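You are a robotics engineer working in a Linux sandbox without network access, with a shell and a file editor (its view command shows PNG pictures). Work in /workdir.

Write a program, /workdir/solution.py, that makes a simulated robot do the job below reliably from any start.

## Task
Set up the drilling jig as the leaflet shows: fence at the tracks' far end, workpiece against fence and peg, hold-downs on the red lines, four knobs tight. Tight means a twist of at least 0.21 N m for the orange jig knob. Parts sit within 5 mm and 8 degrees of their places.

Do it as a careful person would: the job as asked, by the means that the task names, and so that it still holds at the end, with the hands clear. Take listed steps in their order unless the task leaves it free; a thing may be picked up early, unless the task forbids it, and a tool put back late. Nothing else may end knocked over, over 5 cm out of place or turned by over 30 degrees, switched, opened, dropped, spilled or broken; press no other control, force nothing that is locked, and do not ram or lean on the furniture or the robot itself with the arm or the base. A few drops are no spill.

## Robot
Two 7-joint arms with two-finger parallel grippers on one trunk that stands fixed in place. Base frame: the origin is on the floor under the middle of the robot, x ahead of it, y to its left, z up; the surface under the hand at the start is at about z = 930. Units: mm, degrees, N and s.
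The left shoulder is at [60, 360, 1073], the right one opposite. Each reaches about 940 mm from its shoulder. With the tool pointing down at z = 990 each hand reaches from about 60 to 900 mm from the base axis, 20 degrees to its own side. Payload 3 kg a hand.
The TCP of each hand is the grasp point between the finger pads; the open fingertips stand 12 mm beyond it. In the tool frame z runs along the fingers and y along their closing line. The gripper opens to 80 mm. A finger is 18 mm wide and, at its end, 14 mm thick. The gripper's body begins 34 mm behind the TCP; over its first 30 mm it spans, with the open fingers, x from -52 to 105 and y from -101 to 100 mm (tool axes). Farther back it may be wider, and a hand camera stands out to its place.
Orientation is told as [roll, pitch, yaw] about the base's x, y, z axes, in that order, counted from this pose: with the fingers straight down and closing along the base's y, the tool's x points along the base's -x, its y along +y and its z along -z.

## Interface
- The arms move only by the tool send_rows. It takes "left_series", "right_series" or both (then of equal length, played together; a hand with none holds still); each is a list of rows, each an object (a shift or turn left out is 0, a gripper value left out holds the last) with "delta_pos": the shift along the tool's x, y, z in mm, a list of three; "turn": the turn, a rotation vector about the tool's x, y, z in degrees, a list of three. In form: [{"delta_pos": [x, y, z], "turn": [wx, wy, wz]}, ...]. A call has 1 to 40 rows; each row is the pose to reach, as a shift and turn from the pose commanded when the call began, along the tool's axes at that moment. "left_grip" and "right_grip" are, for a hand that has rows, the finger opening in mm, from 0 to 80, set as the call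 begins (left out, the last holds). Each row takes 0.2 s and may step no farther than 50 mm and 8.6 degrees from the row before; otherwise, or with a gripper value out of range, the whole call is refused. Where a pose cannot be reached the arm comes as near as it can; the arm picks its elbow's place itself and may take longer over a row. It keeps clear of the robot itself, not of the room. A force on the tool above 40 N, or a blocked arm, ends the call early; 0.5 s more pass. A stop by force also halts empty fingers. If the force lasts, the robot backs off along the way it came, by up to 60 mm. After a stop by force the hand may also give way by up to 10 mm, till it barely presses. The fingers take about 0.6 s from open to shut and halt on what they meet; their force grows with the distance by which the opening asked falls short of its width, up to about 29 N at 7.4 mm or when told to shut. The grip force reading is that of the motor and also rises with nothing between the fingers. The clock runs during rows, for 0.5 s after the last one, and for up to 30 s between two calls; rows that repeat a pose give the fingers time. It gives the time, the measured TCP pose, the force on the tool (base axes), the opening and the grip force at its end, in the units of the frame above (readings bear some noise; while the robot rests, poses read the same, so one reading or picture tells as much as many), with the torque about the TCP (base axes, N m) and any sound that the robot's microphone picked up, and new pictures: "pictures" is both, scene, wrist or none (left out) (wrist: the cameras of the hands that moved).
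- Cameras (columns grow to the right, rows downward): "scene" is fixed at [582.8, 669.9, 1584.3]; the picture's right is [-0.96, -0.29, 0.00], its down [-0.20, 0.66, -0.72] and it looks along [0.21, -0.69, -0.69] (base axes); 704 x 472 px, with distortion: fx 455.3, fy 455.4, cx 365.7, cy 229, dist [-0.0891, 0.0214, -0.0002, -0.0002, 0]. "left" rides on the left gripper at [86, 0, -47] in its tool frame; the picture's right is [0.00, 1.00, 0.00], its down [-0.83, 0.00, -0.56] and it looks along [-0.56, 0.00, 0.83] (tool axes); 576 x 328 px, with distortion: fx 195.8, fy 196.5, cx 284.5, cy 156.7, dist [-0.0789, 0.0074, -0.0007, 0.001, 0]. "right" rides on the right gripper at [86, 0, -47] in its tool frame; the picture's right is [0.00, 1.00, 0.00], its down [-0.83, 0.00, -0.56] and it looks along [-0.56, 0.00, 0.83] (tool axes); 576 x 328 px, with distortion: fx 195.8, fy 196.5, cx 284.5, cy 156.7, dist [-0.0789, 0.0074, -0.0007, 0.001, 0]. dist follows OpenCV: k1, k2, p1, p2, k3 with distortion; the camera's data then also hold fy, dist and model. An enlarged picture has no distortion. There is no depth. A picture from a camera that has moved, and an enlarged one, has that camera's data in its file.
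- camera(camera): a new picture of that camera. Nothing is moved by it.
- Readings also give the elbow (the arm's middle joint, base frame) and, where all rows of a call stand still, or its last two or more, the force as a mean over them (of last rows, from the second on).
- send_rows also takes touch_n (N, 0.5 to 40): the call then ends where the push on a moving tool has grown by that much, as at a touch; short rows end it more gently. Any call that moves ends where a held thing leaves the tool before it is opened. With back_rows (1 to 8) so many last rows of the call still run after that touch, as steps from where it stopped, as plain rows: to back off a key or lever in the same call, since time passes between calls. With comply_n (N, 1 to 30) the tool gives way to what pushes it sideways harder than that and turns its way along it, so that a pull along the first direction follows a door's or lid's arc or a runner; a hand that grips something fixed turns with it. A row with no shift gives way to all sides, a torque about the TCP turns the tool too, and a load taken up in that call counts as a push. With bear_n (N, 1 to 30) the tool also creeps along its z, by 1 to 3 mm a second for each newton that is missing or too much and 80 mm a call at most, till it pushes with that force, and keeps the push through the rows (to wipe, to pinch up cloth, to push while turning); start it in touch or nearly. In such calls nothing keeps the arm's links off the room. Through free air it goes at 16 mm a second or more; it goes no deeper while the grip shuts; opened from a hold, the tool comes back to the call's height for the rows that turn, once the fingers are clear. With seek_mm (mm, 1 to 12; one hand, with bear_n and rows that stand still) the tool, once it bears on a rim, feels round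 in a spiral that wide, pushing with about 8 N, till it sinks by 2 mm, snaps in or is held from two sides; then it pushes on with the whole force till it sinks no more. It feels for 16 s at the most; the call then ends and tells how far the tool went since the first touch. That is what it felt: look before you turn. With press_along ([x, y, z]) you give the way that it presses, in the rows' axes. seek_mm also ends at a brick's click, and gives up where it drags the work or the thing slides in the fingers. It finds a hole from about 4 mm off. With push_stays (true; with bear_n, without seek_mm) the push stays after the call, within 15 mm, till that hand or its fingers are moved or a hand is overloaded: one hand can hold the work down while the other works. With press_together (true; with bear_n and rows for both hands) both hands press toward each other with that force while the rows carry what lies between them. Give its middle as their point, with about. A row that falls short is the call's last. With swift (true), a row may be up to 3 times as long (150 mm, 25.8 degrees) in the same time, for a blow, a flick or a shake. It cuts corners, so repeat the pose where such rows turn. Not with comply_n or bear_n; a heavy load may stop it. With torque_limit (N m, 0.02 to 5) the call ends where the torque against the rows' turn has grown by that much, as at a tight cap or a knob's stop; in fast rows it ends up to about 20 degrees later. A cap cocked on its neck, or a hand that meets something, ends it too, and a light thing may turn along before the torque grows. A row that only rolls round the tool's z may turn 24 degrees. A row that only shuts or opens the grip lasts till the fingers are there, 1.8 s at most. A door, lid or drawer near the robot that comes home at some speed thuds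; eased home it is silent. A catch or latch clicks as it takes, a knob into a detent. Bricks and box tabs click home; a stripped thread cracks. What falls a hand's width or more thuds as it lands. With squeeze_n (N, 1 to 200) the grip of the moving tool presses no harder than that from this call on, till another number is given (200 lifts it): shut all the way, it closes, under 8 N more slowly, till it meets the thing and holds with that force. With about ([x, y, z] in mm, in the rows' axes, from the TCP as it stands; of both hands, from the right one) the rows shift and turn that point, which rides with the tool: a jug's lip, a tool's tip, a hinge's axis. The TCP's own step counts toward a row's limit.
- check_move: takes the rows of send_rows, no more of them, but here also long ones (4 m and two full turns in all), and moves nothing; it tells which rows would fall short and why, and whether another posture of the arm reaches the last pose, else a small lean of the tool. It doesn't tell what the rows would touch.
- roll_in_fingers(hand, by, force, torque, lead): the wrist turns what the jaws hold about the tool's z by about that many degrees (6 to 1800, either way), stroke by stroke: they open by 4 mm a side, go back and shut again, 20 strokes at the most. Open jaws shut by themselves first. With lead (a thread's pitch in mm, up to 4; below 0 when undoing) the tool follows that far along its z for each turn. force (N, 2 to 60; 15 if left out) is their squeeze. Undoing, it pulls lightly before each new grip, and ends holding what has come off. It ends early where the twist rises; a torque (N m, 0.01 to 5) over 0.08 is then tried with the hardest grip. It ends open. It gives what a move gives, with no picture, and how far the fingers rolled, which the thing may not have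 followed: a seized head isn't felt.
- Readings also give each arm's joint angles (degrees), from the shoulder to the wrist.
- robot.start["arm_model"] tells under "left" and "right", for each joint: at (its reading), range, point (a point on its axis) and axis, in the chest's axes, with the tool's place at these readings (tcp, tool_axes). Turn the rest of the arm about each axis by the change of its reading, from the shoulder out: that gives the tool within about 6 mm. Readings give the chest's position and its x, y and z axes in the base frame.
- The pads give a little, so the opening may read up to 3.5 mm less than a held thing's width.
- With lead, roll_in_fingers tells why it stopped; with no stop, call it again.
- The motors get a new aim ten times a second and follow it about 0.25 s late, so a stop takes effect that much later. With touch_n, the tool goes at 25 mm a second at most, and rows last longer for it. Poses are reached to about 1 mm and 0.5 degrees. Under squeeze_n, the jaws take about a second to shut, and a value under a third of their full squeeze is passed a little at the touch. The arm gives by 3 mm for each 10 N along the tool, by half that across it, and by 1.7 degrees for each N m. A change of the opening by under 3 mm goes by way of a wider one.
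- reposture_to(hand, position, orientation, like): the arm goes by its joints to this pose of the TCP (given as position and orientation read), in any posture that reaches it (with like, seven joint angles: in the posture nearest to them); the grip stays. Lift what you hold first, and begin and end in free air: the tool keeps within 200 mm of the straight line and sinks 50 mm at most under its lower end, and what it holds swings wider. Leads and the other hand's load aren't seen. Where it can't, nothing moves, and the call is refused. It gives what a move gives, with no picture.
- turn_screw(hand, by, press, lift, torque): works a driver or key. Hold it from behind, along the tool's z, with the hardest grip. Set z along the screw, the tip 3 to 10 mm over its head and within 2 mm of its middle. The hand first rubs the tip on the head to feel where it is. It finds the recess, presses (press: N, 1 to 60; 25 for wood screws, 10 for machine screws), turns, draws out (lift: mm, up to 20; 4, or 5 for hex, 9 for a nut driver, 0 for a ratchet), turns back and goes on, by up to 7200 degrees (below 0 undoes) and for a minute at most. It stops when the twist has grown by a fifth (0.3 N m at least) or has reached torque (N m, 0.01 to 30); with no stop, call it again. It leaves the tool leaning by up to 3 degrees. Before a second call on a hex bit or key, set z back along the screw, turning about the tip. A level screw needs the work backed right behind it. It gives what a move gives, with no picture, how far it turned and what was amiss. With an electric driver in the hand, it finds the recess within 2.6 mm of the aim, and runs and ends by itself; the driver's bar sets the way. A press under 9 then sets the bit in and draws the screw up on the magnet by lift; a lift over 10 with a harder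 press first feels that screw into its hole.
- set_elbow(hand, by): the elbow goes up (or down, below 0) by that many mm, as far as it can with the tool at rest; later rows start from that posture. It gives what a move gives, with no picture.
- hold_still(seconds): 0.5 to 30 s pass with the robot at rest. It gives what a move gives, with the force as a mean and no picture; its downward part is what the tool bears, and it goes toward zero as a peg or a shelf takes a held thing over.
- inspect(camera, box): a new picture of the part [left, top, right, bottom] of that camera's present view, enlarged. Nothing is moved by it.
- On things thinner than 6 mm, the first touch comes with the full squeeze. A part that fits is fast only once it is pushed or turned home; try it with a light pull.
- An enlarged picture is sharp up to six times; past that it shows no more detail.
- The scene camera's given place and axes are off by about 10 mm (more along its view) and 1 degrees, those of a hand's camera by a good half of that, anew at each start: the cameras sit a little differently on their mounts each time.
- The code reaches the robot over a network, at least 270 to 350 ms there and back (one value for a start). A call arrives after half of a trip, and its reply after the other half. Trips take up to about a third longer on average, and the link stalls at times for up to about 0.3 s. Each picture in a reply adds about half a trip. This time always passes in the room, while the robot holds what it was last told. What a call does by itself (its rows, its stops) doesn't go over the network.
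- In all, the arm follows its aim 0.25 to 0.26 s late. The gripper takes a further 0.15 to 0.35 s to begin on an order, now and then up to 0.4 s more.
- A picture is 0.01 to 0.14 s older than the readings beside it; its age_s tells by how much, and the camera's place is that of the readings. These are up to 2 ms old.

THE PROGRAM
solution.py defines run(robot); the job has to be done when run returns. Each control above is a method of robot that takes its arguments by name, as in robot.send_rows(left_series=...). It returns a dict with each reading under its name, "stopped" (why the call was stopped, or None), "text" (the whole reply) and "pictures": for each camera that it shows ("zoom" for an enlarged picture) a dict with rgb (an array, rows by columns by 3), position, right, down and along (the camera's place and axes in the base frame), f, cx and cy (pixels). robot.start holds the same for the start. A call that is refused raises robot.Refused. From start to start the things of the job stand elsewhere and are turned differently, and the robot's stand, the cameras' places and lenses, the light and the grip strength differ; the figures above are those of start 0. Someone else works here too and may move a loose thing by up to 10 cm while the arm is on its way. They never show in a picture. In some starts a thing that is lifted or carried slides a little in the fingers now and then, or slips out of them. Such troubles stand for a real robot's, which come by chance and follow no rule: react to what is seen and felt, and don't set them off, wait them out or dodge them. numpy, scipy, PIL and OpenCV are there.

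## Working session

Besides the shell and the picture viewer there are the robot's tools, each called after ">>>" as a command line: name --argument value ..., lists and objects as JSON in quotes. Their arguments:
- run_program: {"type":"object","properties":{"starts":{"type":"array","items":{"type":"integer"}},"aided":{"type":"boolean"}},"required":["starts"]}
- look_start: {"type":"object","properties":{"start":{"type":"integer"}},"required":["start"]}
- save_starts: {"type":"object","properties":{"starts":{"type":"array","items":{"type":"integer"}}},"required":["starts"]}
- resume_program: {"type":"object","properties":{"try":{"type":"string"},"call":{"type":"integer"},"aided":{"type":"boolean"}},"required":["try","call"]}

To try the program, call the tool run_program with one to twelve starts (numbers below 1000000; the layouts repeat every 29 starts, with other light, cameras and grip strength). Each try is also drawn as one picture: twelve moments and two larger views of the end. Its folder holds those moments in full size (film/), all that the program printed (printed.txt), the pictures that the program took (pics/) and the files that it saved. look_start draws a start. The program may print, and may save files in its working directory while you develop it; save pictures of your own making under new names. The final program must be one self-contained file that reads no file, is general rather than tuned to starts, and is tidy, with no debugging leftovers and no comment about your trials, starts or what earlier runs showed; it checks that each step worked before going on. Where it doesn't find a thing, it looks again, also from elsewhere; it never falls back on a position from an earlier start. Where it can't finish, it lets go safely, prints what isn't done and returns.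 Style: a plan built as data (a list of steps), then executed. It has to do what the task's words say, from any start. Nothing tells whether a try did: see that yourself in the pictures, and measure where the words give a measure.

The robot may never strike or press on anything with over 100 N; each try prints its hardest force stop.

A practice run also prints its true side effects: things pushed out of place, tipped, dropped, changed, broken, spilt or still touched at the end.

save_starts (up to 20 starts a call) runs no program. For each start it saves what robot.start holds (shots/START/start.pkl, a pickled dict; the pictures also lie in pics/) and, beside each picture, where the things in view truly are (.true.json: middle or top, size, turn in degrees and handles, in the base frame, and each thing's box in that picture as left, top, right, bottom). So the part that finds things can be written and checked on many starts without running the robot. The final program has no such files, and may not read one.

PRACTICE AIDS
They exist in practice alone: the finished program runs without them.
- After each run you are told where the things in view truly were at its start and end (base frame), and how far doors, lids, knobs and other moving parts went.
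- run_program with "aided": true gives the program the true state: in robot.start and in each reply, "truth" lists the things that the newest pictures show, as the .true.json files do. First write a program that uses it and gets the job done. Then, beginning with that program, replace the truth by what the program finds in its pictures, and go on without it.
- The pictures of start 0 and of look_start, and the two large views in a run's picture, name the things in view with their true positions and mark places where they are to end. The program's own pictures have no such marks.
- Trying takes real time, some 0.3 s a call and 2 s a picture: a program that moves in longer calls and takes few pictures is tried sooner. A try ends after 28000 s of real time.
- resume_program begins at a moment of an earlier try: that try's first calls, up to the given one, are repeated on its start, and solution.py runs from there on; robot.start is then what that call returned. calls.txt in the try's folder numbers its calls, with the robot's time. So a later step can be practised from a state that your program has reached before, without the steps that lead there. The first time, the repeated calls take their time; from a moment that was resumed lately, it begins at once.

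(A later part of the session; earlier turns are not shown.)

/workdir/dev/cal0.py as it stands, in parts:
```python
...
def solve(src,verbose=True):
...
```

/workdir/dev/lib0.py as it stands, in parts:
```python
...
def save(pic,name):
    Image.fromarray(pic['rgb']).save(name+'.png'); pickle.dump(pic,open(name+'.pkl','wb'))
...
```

View /workdir/pics/a.png

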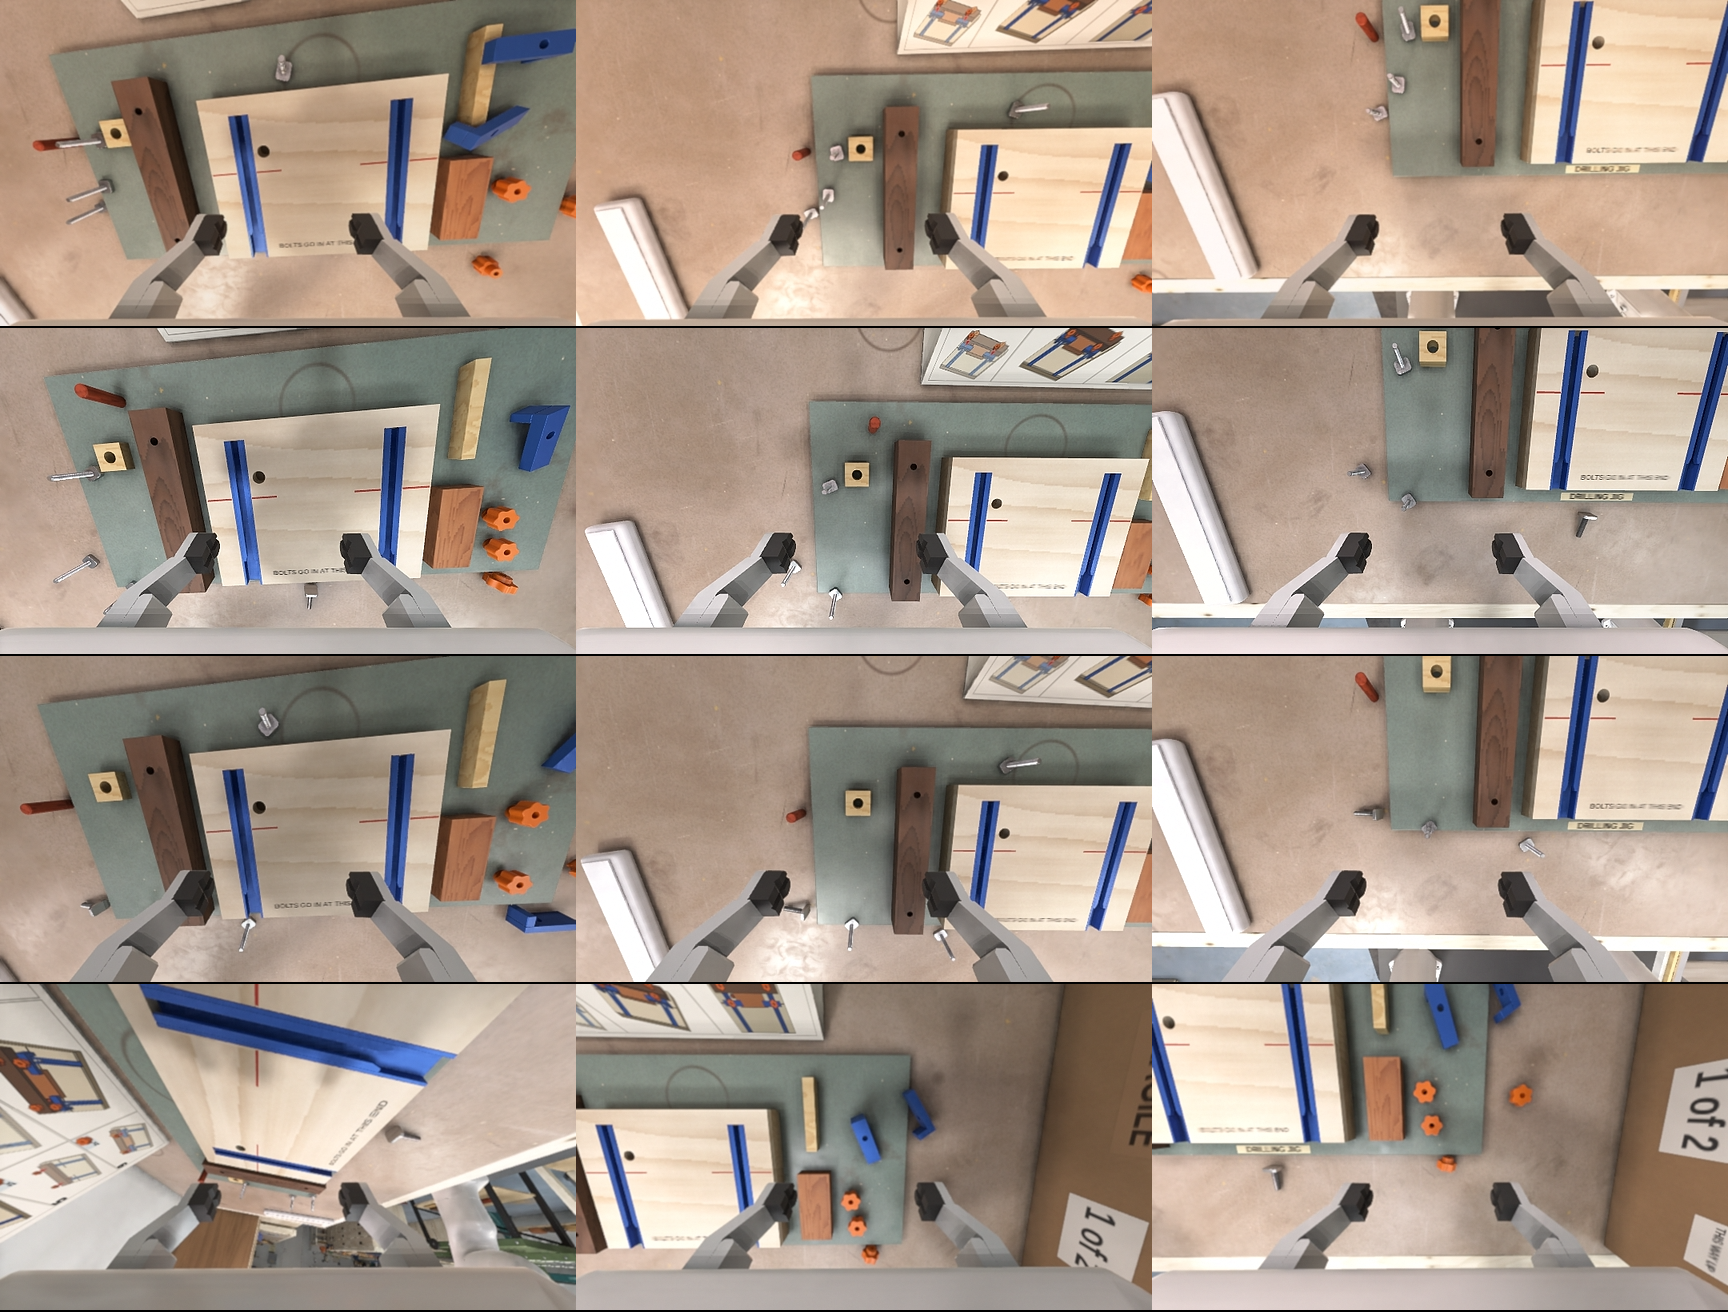

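```bash
cd /workdir && python3 - <<'E'
import pickle,numpy as np
from PIL import Image
ims=[]
for s in (1,8,10,15,19,23,25,27):
    L=pickle.load(open(f'runs/012_start{s}/log.pkl','rb'))['log']
    ims+=[e['rgb'] for e in L if e['tag'].endswith('bolt')][::2][:6]
M=Image.new('RGB',(288*6,163*8))
for k,i in enumerate(ims): M.paste(Image.fromarray(i).resize((288,163),Image.LANCZOS),(k%6*288,k//6*163))
M.save('pics/a.png')
ims=[]
for s in (8,10,19,27):
    L=pickle.load(open(f'runs/012_start{s}/log.pkl','rb'))['log']
    ims+=[e['rgb'] for e in L if e['tag'][0]=='H' and e['hand']=='right'][:5]
M=Image.new('RGB',(432*4,245*5))
for k,i in enumerate(ims): M.paste(Image.fromarray(i).resize((432,245),Image.LANCZOS),(k//5*432,k%5*245))
M.save('pics/b.png')
E
```

```text
(no output)
```

View /workdir/pics/a.png

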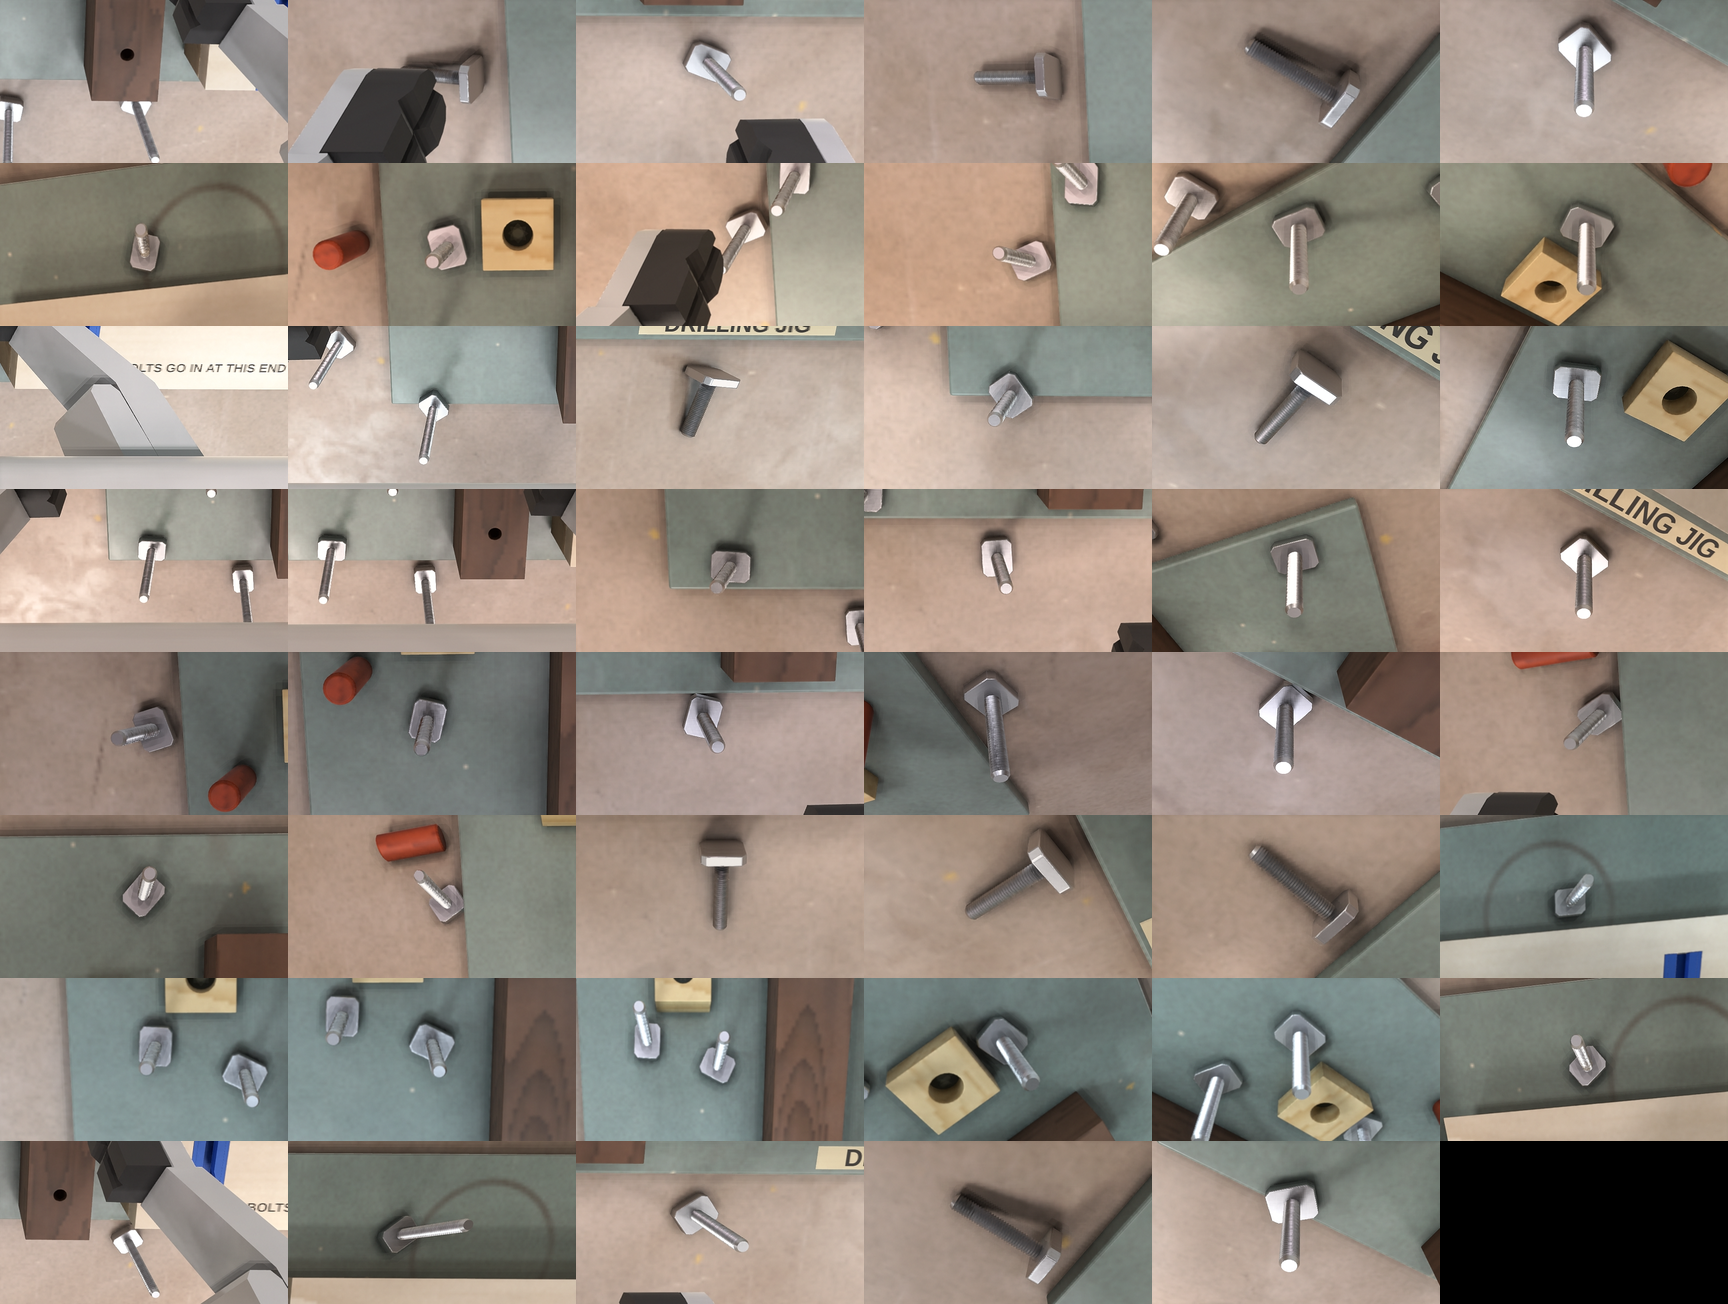

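View /workdir/pics/b.png

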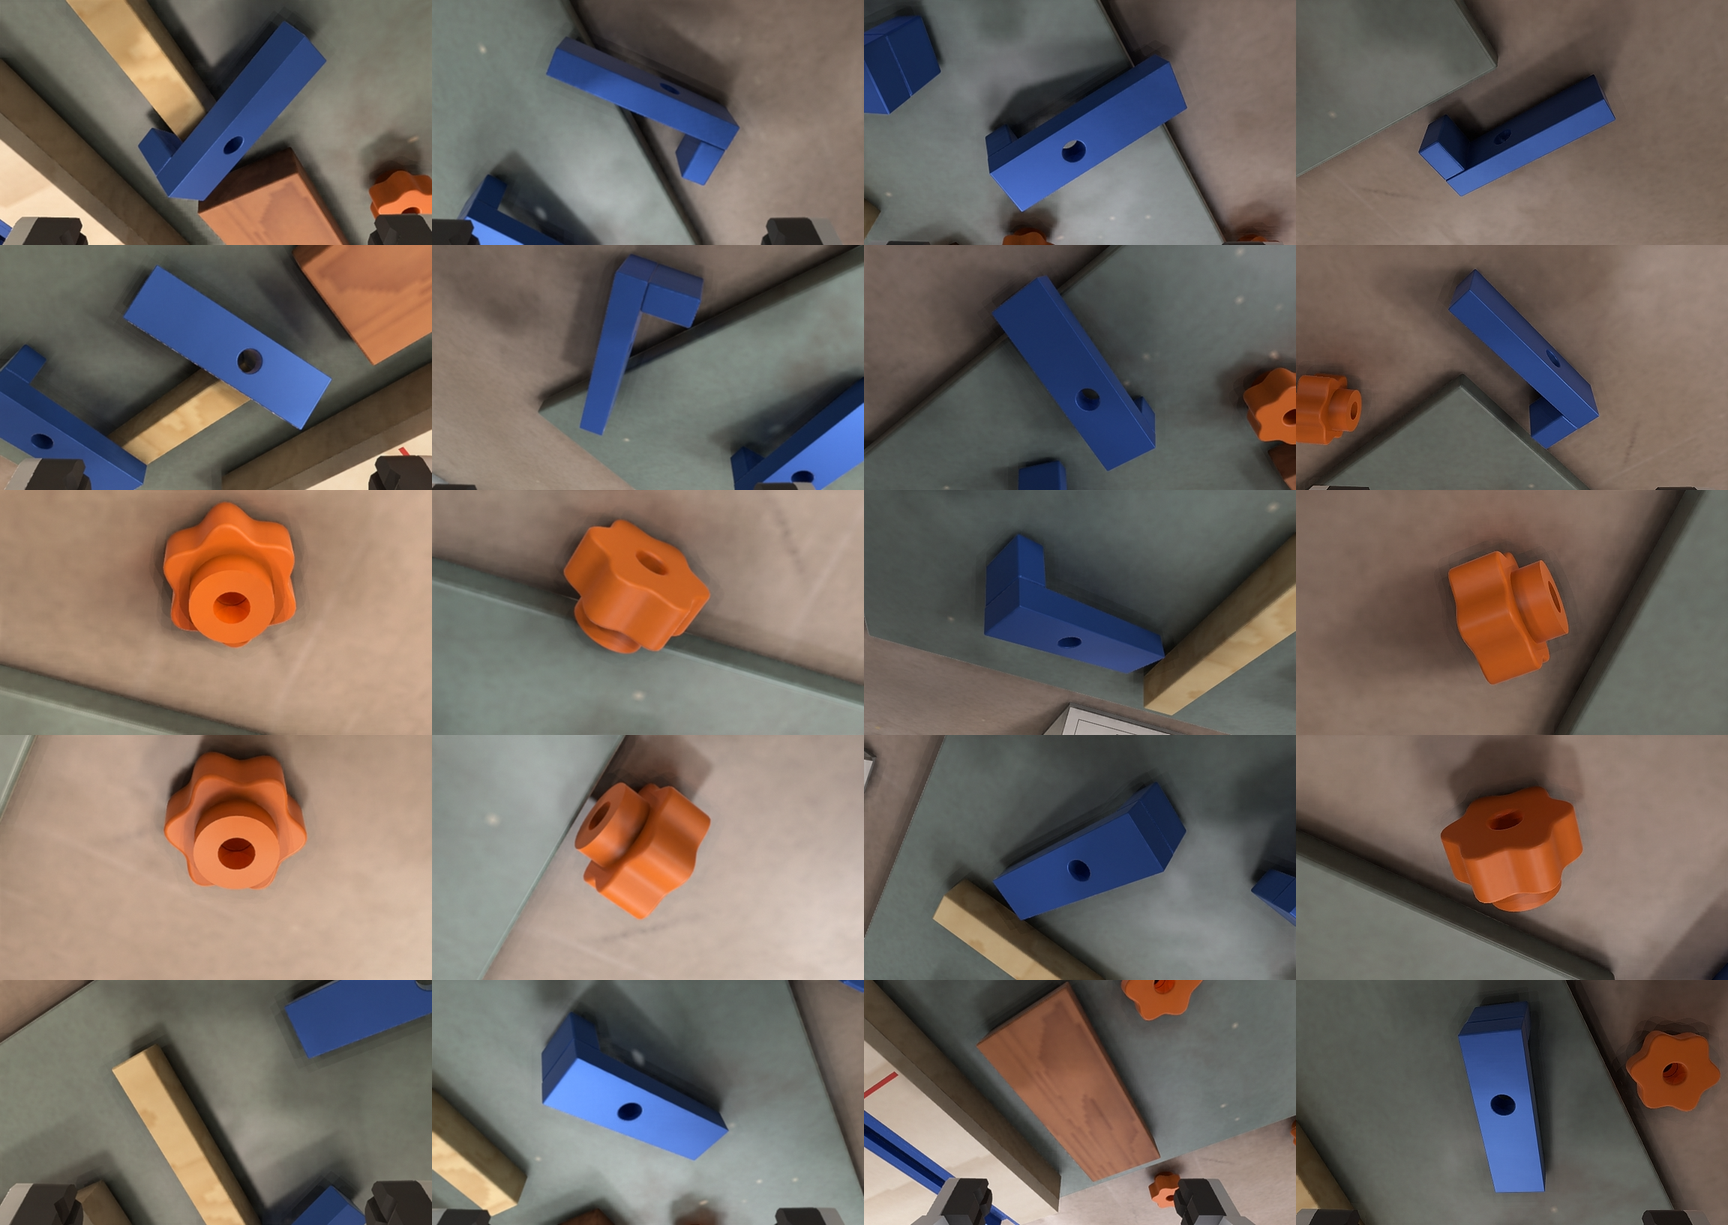

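```bash
cd /workdir && cat > src/a_geometry.py <<'E'
"""Set up the drilling jig with two arms: peg, bolts, fence, workpiece, hold-downs and knobs.

Parts are found by fitting their outlines to hand-camera pictures. A planner picks hand and
grip, and sets a part down on the table for a new grip where one grip can't do the whole move.
Units are mm, degrees and N; a pose is a 4 x 4 matrix.
"""
import itertools
from dataclasses import dataclass, field

import cv2
import numpy as np
from scipy.ndimage import gaussian_filter1d
from scipy.spatial.transform import Rotation

X, Y, Z = np.eye(3)


class Trouble(Exception):
    """Something didn't work; the step may be tried again."""


# ---------------------------------------------------------------- poses

def shift(*offset):
    pose = np.eye(4)
    pose[:3, 3] = np.ravel(offset)
    return pose


def turn(vector, about=(0, 0, 0)):
    """Turn by a rotation vector round a point."""
    pose = np.eye(4)
    pose[:3, :3] = cv2.Rodrigues(np.radians(np.asarray(vector, float)))[0]
    pose[:3, 3] = about - pose[:3, :3] @ about
    return pose


def inverse(pose):
    return np.linalg.inv(pose)


def place_of(pose):
    return pose[..., :3, 3]


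def apply(pose, points):
    return points @ np.swapaxes(pose[..., :3, :3], -1, -2) + pose[..., None, :3, 3]


def difference(a, b):
    """Shift and rotation vector from pose a to pose b, in a's axes."""
    step = inverse(a) @ b
    return np.r_[place_of(step), Rotation.from_matrix(step[:3, :3]).as_rotvec(degrees=True)]


def distance(a, b):
    """How far two poses lie apart, in mm and in degrees."""
    return np.linalg.norm(difference(a, b).reshape(2, 3), axis=1)


def unit(v):
    return v / np.maximum(np.linalg.norm(v, axis=-1, keepdims=True), 1e-9)


def dot(a, b):
    return (a * b).sum(-1)


def wrap(angle):
    return (angle + 180) % 360 - 180


def heading(v):
    return np.degrees(np.arctan2(v[..., 1], v[..., 0]))


def lean_of(pose):
    """Angle between a pose's z and the vertical, up or down."""
    return np.degrees(np.arccos(np.clip(abs(pose[..., 2, 2]), 0, 1)))


def grid(*axes):
    return np.array(list(itertools.product(*axes)), float)


def span(half, step):
    count = int(half / step + 1e-6)
    return np.arange(-count, count + 1) * step


# ---------------------------------------------------------------- shapes

def rectangle(x0, x1, y0, y1):
    return np.array([(x0, y0), (x1, y0), (x1, y1), (x0, y1)], float)


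def circle(radius, x=0, y=0, corners=24):
    """Polygon with that radius, which may be a function of the angle."""
    angle = np.arange(corners) * 2 * np.pi / corners
    radius = radius(angle) if callable(radius) else radius
    return np.c_[x + radius * np.cos(angle), y + radius * np.sin(angle)]


def sides(polygon):
    along = np.roll(polygon, -1, 0) - polygon
    return along, unit(np.c_[along[:, 1], -along[:, 0]])


class Shape:
    """A thing made of prisms along its z, as edge points and as convex blocks."""

    def __init__(self, tone=None, pitch=3.0):
        self.tone, self.pitch = tone, pitch
        self.edges = np.zeros((0, 4, 3))      # point, direction and the two faces' normals
        self.smooth = np.zeros(0, bool)       # an edge only where it is the contour
        self.tones = np.zeros(0, int)
        self.blocks, self.planes = [], np.zeros((0, 14, 4))

    def line(self, a, b, first, second, smooth=False, tone=None):
        a, b = np.array(a, float), np.array(b, float)
        count = max(1, round(np.linalg.norm(b - a) / self.pitch))
        rows = [(a + (b - a) * (k + .5) / count, unit(b - a), first, second) for k in range(count)]
        self.edges = np.r_[self.edges, rows]
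        self.smooth = np.r_[self.smooth, [smooth] * count]
        self.tones = np.r_[self.tones, [TONES.index(tone or self.tone)] * count]
        return self

    def ring(self, polygon, z, face, rim=1):
        """Edges round a face; with rim = 0 they lie flat in it, as round a hole."""
        for a, along, out in zip(polygon, *sides(polygon)):
            self.line((*a, z), (*(a + along), z), face, (*out, 0) if rim else face)
        return self

    def block(self, polygon, z0, z1):
        """A convex piece that hides what lies behind it and is in the hand's way."""
        self.blocks.append(np.array([(*p, z) for z in (z0, z1) for p in polygon], float))
        polygon = polygon[::int(np.ceil(len(polygon) / 12))]
        out = sides(polygon)[1]
        planes = np.r_[np.c_[out, 0 * out[:, 0], dot(out, polygon)], [(0, 0, 1, z1), (0, 0, -1, -z0)]]
        self.planes = np.r_[self.planes, [np.resize(planes, (14, 4))]]
        return self

    def prism(self, polygon, z0, z1, cores=None):
        self.ring(polygon, z0, -Z).ring(polygon, z1, Z)
        out = np.c_[sides(polygon)[1], 0 * polygon[:, 0]]
        for corner, first, second in zip(polygon, np.roll(out, 1, 0), out):
            if np.cross(first, second)[2] > 0:
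                self.line((*corner, z0), (*corner, z1), first, second, first @ second > .8)
        for core in cores or [polygon]:
            self.block(core, z0, z1)
        return self

    def stripe(self, a, b, half, tone):
        """The two long edges of a coloured stripe in an upper face."""
        across = unit(np.cross(Z, np.subtract(b, a)))
        for out in (across, -across):
            self.line(a + half * out, b + half * out, Z, out, tone=tone)
        return self

    @property
    def corners(self):
        return np.concatenate(self.blocks)

    def crossed(self, origin, points, near, far):
        """Which rays from origin run through the shape between near and far mm past the points."""
        rays = unit(points - origin)
        normals, limits = self.planes[..., :3], self.planes[..., 3] - .35
        rate = np.einsum('nj,bkj->nbk', rays, normals)
        room = limits - np.einsum('nj,bkj->nbk', points, normals)
        depth = room / np.where(abs(rate) < 1e-9, 1e-9, rate)
        enter = np.where(rate < -1e-9, depth, near).max(2, initial=near)
        leave = np.where(rate < -1e-9, far, depth).min(2, initial=far)
        return (enter < leave).any(1)

    def depth(self, points):
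        """How deep points lie inside; below 0 outside."""
        room = self.planes[..., 3] - np.einsum('...j,bkj->...bk', points, self.planes[..., :3])
        return room.min(-1).max(-1)
E
cat > src/b_parts.py <<'E'


# ---------------------------------------------------------------- the jig's measures
# The table's frame lies in the middle of its top, x along the tracks toward their far end.
# A part's frame lies in the middle of its foot, z up as it stands in the jig.

TONES = [None, 'blue', 'orange', 'red', 'cherry', 'walnut', 'pine']
BENCH, BOARD, TRACK_FLOOR = -48, -36, -10.5
TRACK_Y, TRACK_ENTRY, TRACK_END, RED_LINE = 100, -120, 97.5, 20
PEG_HOLE, PEG_DEPTH = (48, 73.3), 20
BOLT_LENGTH, BOLT_HEAD, CLAMP_HEIGHT = 49, 12, 32


def table_shape():
    shape = Shape(pitch=6).prism(rectangle(-120, 120, -150, 150), BOARD, 0)
    shape.ring(circle(8.4, *PEG_HOLE, 12), 0, Z, rim=0)
    for y in (TRACK_Y, -TRACK_Y):
        shape.stripe((TRACK_ENTRY + 2, y, 0), (TRACK_END - 2, y, 0), 13, 'blue')
        for side in (1, -1):
            shape.stripe((RED_LINE, y + side * 15, .2), (RED_LINE, y + side * 47, .2), 1.28, 'red')
            shape.line((TRACK_END, y + side * 7, 0), (TRACK_END, y + side * 13, 0), Z, X, tone='blue')
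    return shape


def knob_shape():
    star = circle(lambda a: 15.6 - 1.9 * np.cos(6 * a), corners=72)
    cores = [star[np.add.outer([k, k + 24, k + 48], [-3, -1, 1, 3]).ravel()] for k in (6, 18)]
    shape = Shape('orange').prism(star, 8, 22, cores).prism(circle(10), 0, 8)
    return shape.ring(circle(4.5, corners=12), 22, Z, rim=0).ring(circle(4, corners=12), 0, -Z, rim=0)


def bolt_shape():
    head = np.array([(12, -6.5), (12, 6.5), (9, 9.5), (-9, 9.5), (-12, 6.5), (-12, -6.5), (-9, -9.5), (9, -9.5)])
    shape = Shape(pitch=2.5).prism(head, 0, 6).prism(circle(3.9, corners=16), 6, BOLT_LENGTH - .8)
    return shape


def hold_down_shape():
    shape = Shape('blue').prism(rectangle(-32, 50, -12, 12), 20, 32).prism(rectangle(-32, -20, -12, 12), 0, 20)
    return shape.ring(circle(5, corners=12), 32, Z, rim=0).ring(circle(5, corners=12), 20, -Z, rim=0)


def fence_shape():
    shape = Shape('walnut', 6).prism(rectangle(-25, 25, -140, 140), 0, 32)
    for y, (z, face) in itertools.product((TRACK_Y, -TRACK_Y), ((32, Z), (0, -Z))):
        shape.ring(circle(5.2, 0, y, 12), z, face, rim=0)
    return shape


TABLE = table_shape()
SHAPES = dict(peg=Shape('red', 2.5).prism(circle(8), 0, 45), bolt=bolt_shape(), knob=knob_shape(), hold=hold_down_shape(),
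              fence=fence_shape(), work=Shape('cherry', 5).prism(rectangle(-28, 28, -65, 65), 0, 20))


def gripper_shape(gap):
    shape = Shape().block(rectangle(-30, 30, -101, 101), -100, -34)
    for side in (1, -1):
        for x, y0, y1, z0, z1 in ((10, 0, 15, -8, 12.5), (11, 3, 21, -21, -8), (12, 0, 28, -34, -21)):
            shape.block(rectangle(-x, x, *sorted(side * (gap / 2 + np.array([y0, y1])))), z0, z1)
    return shape
E
cat > src/c_vision.py <<'E'


# ---------------------------------------------------------------- seeing

# Nominal place of a hand camera in its tool's frame; columns: right, down, along, position.
MOUNT = np.array([[0, -.8267, -.5627, 86], [1, 0, 0, 0], [0, -.5627, .8267, -47], [0, 0, 0, 1]])
MOUNT[:3, :3] = Rotation.from_matrix(MOUNT[:3, :3]).as_matrix()


def ramp(value, low, high):
    return np.clip((value - low) / (high - low), 0, 1)


def sample(image, pixels):
    """Values at pixel places, between pixels too."""
    flat = pixels.reshape(len(pixels), -1, 2).astype(np.float32)
    values = cv2.remap(image, flat, None, cv2.INTER_LINEAR, borderMode=cv2.BORDER_REPLICATE)
    return values.reshape(pixels.shape[:-1] + image.shape[2:])


class View:
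    """An undistorted hand-camera picture and where it was taken from."""

    def __init__(self, picture, hand):
        self.hand, self.tool, self.gripper = hand, hand.at, gripper_shape(hand.gap)
        self.focal, self.centre = picture['f'], np.array([picture['cx'], picture['cy']])
        self.size = np.array(picture['rgb'].shape[1::-1])
        r, g, b = cv2.split(np.log(picture['rgb'].astype(np.float32) + 12))
        self.colour = cv2.merge([(r + g + b) / 3, r - g, g - b])     # brightness and two hues
        self.contrast = self.colour * np.float32([1, 2, 2])
        self.maps = {}

    @property
    def camera(self):
        return self.tool @ self.hand.mount

    def project(self, points):
        """Pixels of points, and the mm that a pixel spans there."""
        seen = apply(inverse(self.camera), points)
        scale = np.maximum(seen[..., 2], 1) / self.focal
        return seen[..., :2] / scale[..., None] + self.centre, scale

    def rays(self, pixels):
        flat = (pixels - self.centre) / self.focal
        return np.c_[flat, np.ones(len(flat))] @ self.camera[:3, :3].T

    def on_level(self, pixels, z):
        rays, eye = self.rays(pixels), place_of(self.camera)
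        return eye + rays * ((z - eye[2]) / np.minimum(rays[:, 2], -1e-3))[:, None]

    def shows(self, pixels):
        return ((pixels > 2) & (pixels < self.size - 3)).all(-1)

    def tone(self, name):
        """How much each pixel looks like that material, from 0 to 1."""
        if name not in self.maps:
            _, red, yellow = cv2.split(cv2.GaussianBlur(self.colour, None, .8) - self.hand.cast)
            tests = {
                None: lambda: 0 * red,
                'blue': lambda: ramp(-red - yellow, .3, .6),
                'orange': lambda: ramp(red + yellow, .85, 1.05) * ramp(yellow, .3, .42),
                'red': lambda: ramp(red, .35, .6),
                'cherry': lambda: ramp(red, .25, .35),
                'walnut': lambda: ramp(red, .2, .3),
                'pine': lambda: ramp(yellow, .25, .35),
            }
            self.maps[name] = tests[name]().astype(np.float32)
        return self.maps[name]

    def ridges(self, reduce):
        """Edge strength from 0 to 1 for eight directions, in the picture shrunk by reduce."""
        if reduce not in self.maps:
            small = cv2.resize(self.contrast, None, fx=1 / reduce, fy=1 / reduce, interpolation=cv2.INTER_AREA)
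            small = cv2.GaussianBlur(small, None, .6)
            dx, dy = (cv2.Scharr(small, -1, *order) / 32 for order in ((1, 0), (0, 1)))
            xx, xy, yy = dot(dx, dx), dot(dx, dy), dot(dy, dy)
            strength = (xx + yy) / (xx + yy + .04 ** 2)
            layers = []
            for angle in np.arange(8) * np.pi / 8:
                c, s = np.cos(angle), np.sin(angle)
                share = (c * c * xx + 2 * c * s * xy + s * s * yy) / (xx + yy + 1e-9)
                layers.append(cv2.dilate((share ** 3 * strength).astype(np.float32), np.ones((3, 3))))
            self.maps[reduce] = np.array(layers)
        return self.maps[reduce]

    def outline(self, shape, pose, others=()):
        """The shape's visible edges: points, pixels, outward normals, mm a pixel, tone on the contour."""
        eye = place_of(self.camera)
        local = place_of(inverse(pose) @ self.camera)
        point, along, first, second = np.moveaxis(shape.edges, 1, 0)
        faces = np.array([dot(first, local - point) > 0, dot(second, local - point) > 0])
        contour = faces[0] != faces[1]
        keep = np.flatnonzero(contour | (faces[0] & ~shape.smooth))
        keep = keep[~shape.crossed(local, point[keep], -999, -.3)]
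        points = apply(pose, point[keep])
        pixels, scale = self.project(points)
        seen = self.shows(pixels)
        for other, where in [(self.gripper, self.tool), *others]:
            back = inverse(where)
            seen &= ~other.crossed(apply(back, eye[None])[0], apply(back, points), -999, -.8)
        keep, points, pixels, scale = keep[seen], points[seen], pixels[seen], scale[seen]
        ahead, aside = (self.project(points + .05 * v[keep] @ pose[:3, :3].T)[0] - pixels
                        for v in (along, second if shape is TABLE else first + second))
        normals = unit(ahead)[:, ::-1] * (1, -1)
        normals *= np.where(dot(normals, aside) < 0, -1, 1)[:, None]
        free = shape is TABLE or contour[keep] & ~shape.crossed(local, point[keep], .3, 999)
        length = np.minimum(np.linalg.norm(ahead, axis=1) * scale / .05, 1)
        weight = length * np.where(free, 1, .5)
        return Outline(points, pixels, normals, scale, shape.tones[keep] * free, weight)

    def tone_step(self, tones, inner, outer):
        """How much more of their tone the inner pixels have than the outer; 1 where there is no tone."""
        step = np.ones(inner.shape[:-1], np.float32)
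        for k in set(tones) - {0}:
            image, rows = self.tone(TONES[k]), tones == k
            step[rows] = np.clip(sample(image, inner[rows]) - sample(image, outer[rows]), 0, 1)
        return step

    def match(self, outline, reach):
        """For each edge point the picture's edge within reach mm: its plane, the miss in mm, its worth."""
        half = np.maximum(reach / outline.scale, 2.5)
        steps = np.linspace(-1.3, 1.3, 53)
        across = outline.normals[:, None]
        line = outline.pixels[:, None] + across * (half[:, None] * steps)[..., None]
        stride = half * (steps[1] - steps[0])
        tangent = across[..., ::-1] * (1, -1) * np.maximum(.5 / outline.scale, 1)[:, None, None]
        profile = sum(sample(self.contrast, line + k * tangent) for k in (-1, -.5, 0, .5, 1)) / 5
        blur = max(1.0, .8 / np.median(stride))
        slope = np.linalg.norm(gaussian_filter1d(profile, blur, axis=1, order=1), axis=2) * blur * 2.5
        apart = across * np.maximum(.7 / outline.scale, 1.5)[:, None, None]
        step = self.tone_step(outline.tones, line - apart, line + apart)
        merit = slope * (.15 + step) * np.exp(-.5 * (steps / .8) ** 2)
        peak = np.zeros(slope.shape, bool)
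        peak[:, 1:-1] = (slope[:, 1:-1] >= slope[:, 2:]) & (slope[:, 1:-1] > slope[:, :-2])
        rows, best = np.arange(len(half)), np.clip((merit * peak).argmax(1), 1, len(steps) - 2)
        left, top, right = (slope[rows, best + k] for k in (-1, 0, 1))
        fine = np.clip((left - right) / np.minimum(2 * (left - 2 * top + right), -1e-9), -1, 1)
        found = line[rows, best] + outline.normals * (fine * stride)[:, None]
        planes = unit(np.cross(self.rays(found), self.rays(found + tangent[:, 0])))
        worth = top ** 2 / (top ** 2 + .08 ** 2) * (.3 + .7 * step[rows, best]) * peak[rows, best]
        return planes, dot(planes, outline.points - place_of(self.camera)), worth


@dataclass
class Outline:
    points: np.ndarray
    pixels: np.ndarray
    normals: np.ndarray
    scale: np.ndarray
    tones: np.ndarray
    weight: np.ndarray


def pulls(view, shape, pose, reach, others):
    """One view's edges as linear equations on a shift and turn of the shape, and how well it fits."""
    outline = view.outline(shape, pose, others)
    if len(outline.points) < 8:
        return np.zeros((0, 3)), np.zeros((0, 3)), np.zeros(0), np.zeros(0), np.zeros(2)
    planes, miss, worth = view.match(outline, reach)
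    blur = np.hypot(.12, .4 * outline.scale)
    weight = outline.weight * worth / (1 + (miss / np.maximum(reach / 2.5, blur)) ** 2) ** 2
    weight *= 25 / max(outline.weight.sum(), 25) / np.hypot(blur, reach / 6) ** 2
    agree = outline.weight * worth * np.exp(-.5 * (miss / (2.2 * blur)) ** 2)
    return outline.points, planes, miss, weight, np.array([agree.sum(), outline.weight.sum()])


def slopes(points, planes, frame):
    """How the misses grow as the points shift and turn in a frame's axes."""
    turned = np.radians(np.cross(points - place_of(frame), planes))
    return np.c_[planes @ frame[:3, :3], turned @ frame[:3, :3]]


def moved(frame, step):
    return frame @ shift(step[:3]) @ turn(step[3:])


def fit(views, shape, pose, spread, reaches, others=(), frame=None):
    """Fit a shape's pose to the views; gives the pose and its score from 0 to 1.

    spread holds how far it is likely to be off, along and about the axes of frame.
    """
    frame = shift(apply(pose, shape.corners).mean(0)) if frame is None else frame
    held, total, stiffness = inverse(frame) @ pose, np.zeros(6), np.diag(1 / np.square(spread))
    for reach in reaches:
        normal, pull, score = stiffness.copy(), stiffness @ total, np.array([0, 1e-9])
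        for view in views:
            points, planes, miss, weight, agree = pulls(view, shape, frame @ held, reach, others)
            rows = slopes(points, planes, frame)
            normal += rows.T @ (rows * weight[:, None])
            pull += rows.T @ (miss * weight)
            score += agree
        step = -np.linalg.solve(normal, pull)
        frame, total = moved(frame, step), total + step
    return frame @ held, score[0] / score[1]


def search(view, shape, poses, offsets, step, others=()):
    """Try each pose at each offset; gives (score, pose) for each pose's best offset, best first."""
    scale = view.project(place_of(poses[0])[None])[1][0]
    reduce = max(1, round(step / scale * .8) / 2)
    ridges, results = view.ridges(reduce), []
    for pose in poses:
        outline = view.outline(shape, pose, others)
        if len(outline.points) < 12:
            continue
        some = slice(None, None, len(outline.points) // 70 + 1)
        pixels = view.project(outline.points[some, None] + offsets)[0]
        normals, weight = outline.normals[some, None], outline.weight[some]
        layer = np.round(heading(normals) / 22.5).astype(int) % 8
        u, v = np.moveaxis(np.clip((pixels + .5) / reduce, 0, np.array(ridges.shape[:0:-1]) - 1).astype(int), 2, 0)
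        apart = normals * max(step, 2) / scale
        tone = view.tone_step(outline.tones[some], pixels - apart, pixels + apart)
        scores = weight @ (ridges[layer, v, u] * (.3 + .7 * tone) * view.shows(pixels)) / (weight.sum() + 3)
        results.append((scores.max(), shift(offsets[scores.argmax()]) @ pose))
    return sorted(results, key=lambda result: -result[0])


def calibrate(views, table, reaches):
    """Fit the table's pose and the mounts of the cameras that saw it; gives the pose and a score."""
    hands = list(dict.fromkeys(view.hand for view in views))
    spread = np.r_[50, 50, 1.5, .02, .02, 5, np.tile([10, 10, 15, .7, .7, .7], len(hands))]
    stiffness, total = np.diag(1 / spread ** 2), np.zeros(len(spread))
    for reach in reaches:
        normal, pull, scores = stiffness.copy(), stiffness @ total, []
        for view in views:
            points, planes, miss, weight, agree = pulls(view, TABLE, table, reach, ())
            rows, k = np.zeros((len(miss), len(spread))), 6 + 6 * hands.index(view.hand)
            rows[:, :6], rows[:, k:k + 6] = slopes(points, planes, table), -slopes(points, planes, view.camera)
            normal += rows.T @ (rows * 4 * weight[:, None])
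            pull += rows.T @ (miss * 4 * weight)
            scores.append(agree[0] / max(agree[1], 1))
        step = -np.linalg.solve(normal, pull)
        table, total = moved(table, step[:6]), total + step
        for k, hand in enumerate(hands, 1):
            hand.mount = moved(hand.mount, step[6 * k:6 * k + 6])
    return table, scores
E
cat > dev/off.py <<'E'
import pickle,sys,glob,time,numpy as np
from PIL import Image
src=''.join(open(f).read() for f in sorted(glob.glob('/workdir/src/[a-c]_*.py')))
exec(compile(src,'src','exec'))
np.set_printoptions(precision=2,suppress=True,linewidth=170)
class FH:
    def __init__(s,n): s.name=n; s.mount=MOUNT.copy(); s.cast=np.zeros(3,np.float32)
def load(s):
    D=pickle.load(open(f'/workdir/runs/012_start{s}/log.pkl','rb')); H={n:FH(n) for n in('left','right')}; V=[]
    for e in D['log']:
        h=H[e['hand']]; h.at=np.eye(4); h.at[:3,:3]=e['R']; h.at[:3,3]=e['p']; h.gap=e['gap']
        v=View(e,h); v.tag=e['tag']; v.rgb=e['rgb']; V.append(v)
    T=shift(np.array([t for t in D['truth'] if t['name']=='drill table'][0]['centre'])+[0,0,18])
    return H,V,T,D['truth']
def draw(v,items,k=1,others=()):
    im=cv2.resize(v.rgb,None,fx=k,fy=k,interpolation=cv2.INTER_CUBIC)
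    for sh,p in items:
        o=v.outline(sh,p,others)
        for u,w,t in zip(o.pixels,o.weight,o.tones): cv2.circle(im,tuple((((u+.5)*k-.5)*16).round().astype(int).tolist()),14,(0,255,0) if t else (255,255,0),-1,cv2.LINE_AA,4)
    return im
def mont(ims,cols,out='/workdir/pics/a.png',k=1):
    ims=[cv2.resize(i,None,fx=k,fy=k,interpolation=cv2.INTER_AREA) if k!=1 else i for i in ims]
    w=max(i.shape[1] for i in ims); h=max(i.shape[0] for i in ims); M=np.zeros((h*((len(ims)+cols-1)//cols),w*cols,3),np.uint8)
    for j,i in enumerate(ims): M[j//cols*h:j//cols*h+i.shape[0],j%cols*w:j%cols*w+i.shape[1]]=i if i.ndim==3 else i[...,None]
    Image.fromarray(M).save(out)
STARTS=(1,8,10,15,19,23,25,27)
E
cat > dev/t1.py <<'E'
from off import *
out={}
for s in STARTS:
    H,V,T,tr=load(s); t0=time.time()
    vs=[v for v in V if ':' not in v.tag]
    tb,sc=calibrate(vs,shift(5,-6,0)@T,(16,12,8,6,4,3,2,1.2,1,1))
    print(s,difference(T,tb),difference(MOUNT,H['left'].mount),difference(MOUNT,H['right'].mount),np.array(sc).min().round(2),np.median(sc).round(2),round(time.time()-t0,1))
    out[s]={n:h.mount for n,h in H.items()}
pickle.dump(out,open('/workdir/dev/mounts.pkl','wb'))
mont([draw(v,[(TABLE,tb)]) for v in vs[:9]],3)
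E
cd dev && python3 t1.py
```

```text
1 [0.14 0.25 0.81 0.02 0.03 0.  ] [ 1.16  4.7   4.83  0.24 -0.48 -0.24] [4.47 3.3  0.78 0.56 0.08 1.04] 0.68 0.75 1.2
8 [ 0.12  0.04  1.19  0.01 -0.04  0.  ] [ 1.   -3.25 -2.87 -0.33 -0.44  0.58] [-2.64  8.49 -1.01  0.14 -0.33  0.7 ] 0.65 0.75 1.0
10 [-0.16 -0.25  0.94  0.02  0.03 -0.09] [ 4.23  3.06 -3.92  0.46  0.26 -0.35] [ 3.6   4.75 -5.93 -0.24  0.31  0.37] 0.57 0.81 0.9
15 [ 0.22  0.19  1.61  0.02 -0.01 -0.08] [  0.56  -4.07 -14.51  -0.16   0.24  -0.19] [-3.42  0.92 -8.83 -0.84 -0.38  0.66] 0.6 0.72 0.9
19 [ 0.22 -0.14 -0.5   0.05  0.   -0.11] [ 6.26  1.68  3.69  0.08 -0.02  0.32] [-0.69  1.3  -2.82  0.35 -0.   -0.08] 0.68 0.8 0.9
23 [-0.09  0.17  0.8   0.04  0.01 -0.11] [ 0.12  4.65  5.15 -0.19 -0.11  0.37] [ 1.7  -0.85  0.29  0.31  0.36  0.32] 0.64 0.79 0.8
25 [ 0.08 -0.29  0.43 -0.01 -0.01 -0.04] [-2.31  0.36 -5.1  -0.33  0.25  0.17] [ 1.66 -0.96 -5.71 -0.17  0.02 -0.2 ] 0.61 0.76 0.9
27 [ 0.21  0.04 -0.45 -0.02  0.05 -0.01] [ 4.23 -0.94  6.14  0.21 -0.18 -0.36] [ 0.15  2.31 -9.13  0.35 -0.05 -0.04] 0.7 0.84 0.9
```

```bash
cd /workdir/dev && cat > t2.py <<'E'
from off import *
import re
# table pinned to its true pose
exec(compile(src[src.index('def calibrate'):].replace('50, 50, 1.5, .02, .02, 5','.01,.01,.01,.001,.001,.001').replace('def calibrate','def calfix'),'x','exec'))
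M=pickle.load(open('mounts.pkl','rb')); out={}; R={}
for s in STARTS:
    H,V,T,tr=load(s)
    for n in H: H[n].mount=M[s][n]
    vs=[v for v in V if ':' not in v.tag]
    tb,sc=calfix(vs,T,(3,2,1.2,1,1)); out[s]={n:h.mount for n,h in H.items()}
    for k,v in enumerate(vs):
        p,q=fit([v],TABLE,T,[5,5,.01,.001,.001,.001 if 'z' in v.tag else 1],(2,1,1,1),frame=T)
        R.setdefault((v.hand.name,k,v.tag),[]).append(difference(T,p)[[0,1,5]])
for k,r in R.items(): print(k,np.mean(r,0),np.std(r,0))
pickle.dump(out,open('mounts_fix.pkl','wb'))
mont([draw(v,[(TABLE,T)]) for v in vs[:9]],3)
E
python3 t2.py
```

```text
('left', 0, 'C1') [0.13 0.08 0.08] [0.24 0.43 0.06]
('left', 1, 'C1z') [0.13 0.3  0.  ] [0.21 0.35 0.  ]
('left', 2, 'C1z') [0.01 0.12 0.  ] [0.18 0.21 0.  ]
('left', 3, 'C2') [-0.29 -0.1  -0.08] [0.26 0.16 0.1 ]
('left', 4, 'C2z') [-0.13 -0.23 -0.  ] [0.19 0.17 0.  ]
('left', 5, 'C2z') [ 0.14 -0.1  -0.  ] [0.24 0.13 0.  ]
('left', 6, 'C3') [ 0.52  0.46 -0.02] [0.44 0.32 0.11]
('left', 7, 'C3z') [ 0.09 -0.   -0.  ] [0.4  0.11 0.  ]
('left', 8, 'C3z') [ 0.48  0.11 -0.  ] [0.58 0.08 0.  ]
('left', 9, 'S2') [ 0.75 -0.66  0.01] [0.51 0.48 0.09]
('left', 10, 'S1') [1.42 0.08 0.07] [0.45 0.46 0.07]
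('right', 11, 'C1') [ 0.07 -0.29 -0.1 ] [0.14 0.64 0.07]
('right', 12, 'C1z') [ 0.11 -0.26 -0.  ] [0.08 0.34 0.  ]
('right', 13, 'C1z') [ 0.05 -0.09 -0.  ] [0.22 0.21 0.  ]
('right', 14, 'C2') [0.05 0.02 0.05] [0.19 0.19 0.08]
('right', 15, 'C2z') [-0.07  0.21  0.  ] [0.24 0.19 0.  ]
('right', 16, 'C2z') [0.23 0.12 0.  ] [0.21 0.17 0.  ]
('right', 17, 'C3') [0.34 0.12 0.04] [0.34 0.14 0.05]
('right', 18, 'C3z') [-0.03 -0.04  0.  ] [0.17 0.06 0.  ]
('right', 19, 'C3z') [ 0.3  -0.07 -0.  ] [0.33 0.11 0.  ]
('right', 20, 'S2') [ 0.92  0.54 -0.04] [0.7  0.47 0.12]
('right', 21, 'S1') [ 0.84  0.09 -0.02] [0.59 0.36 0.07]
```

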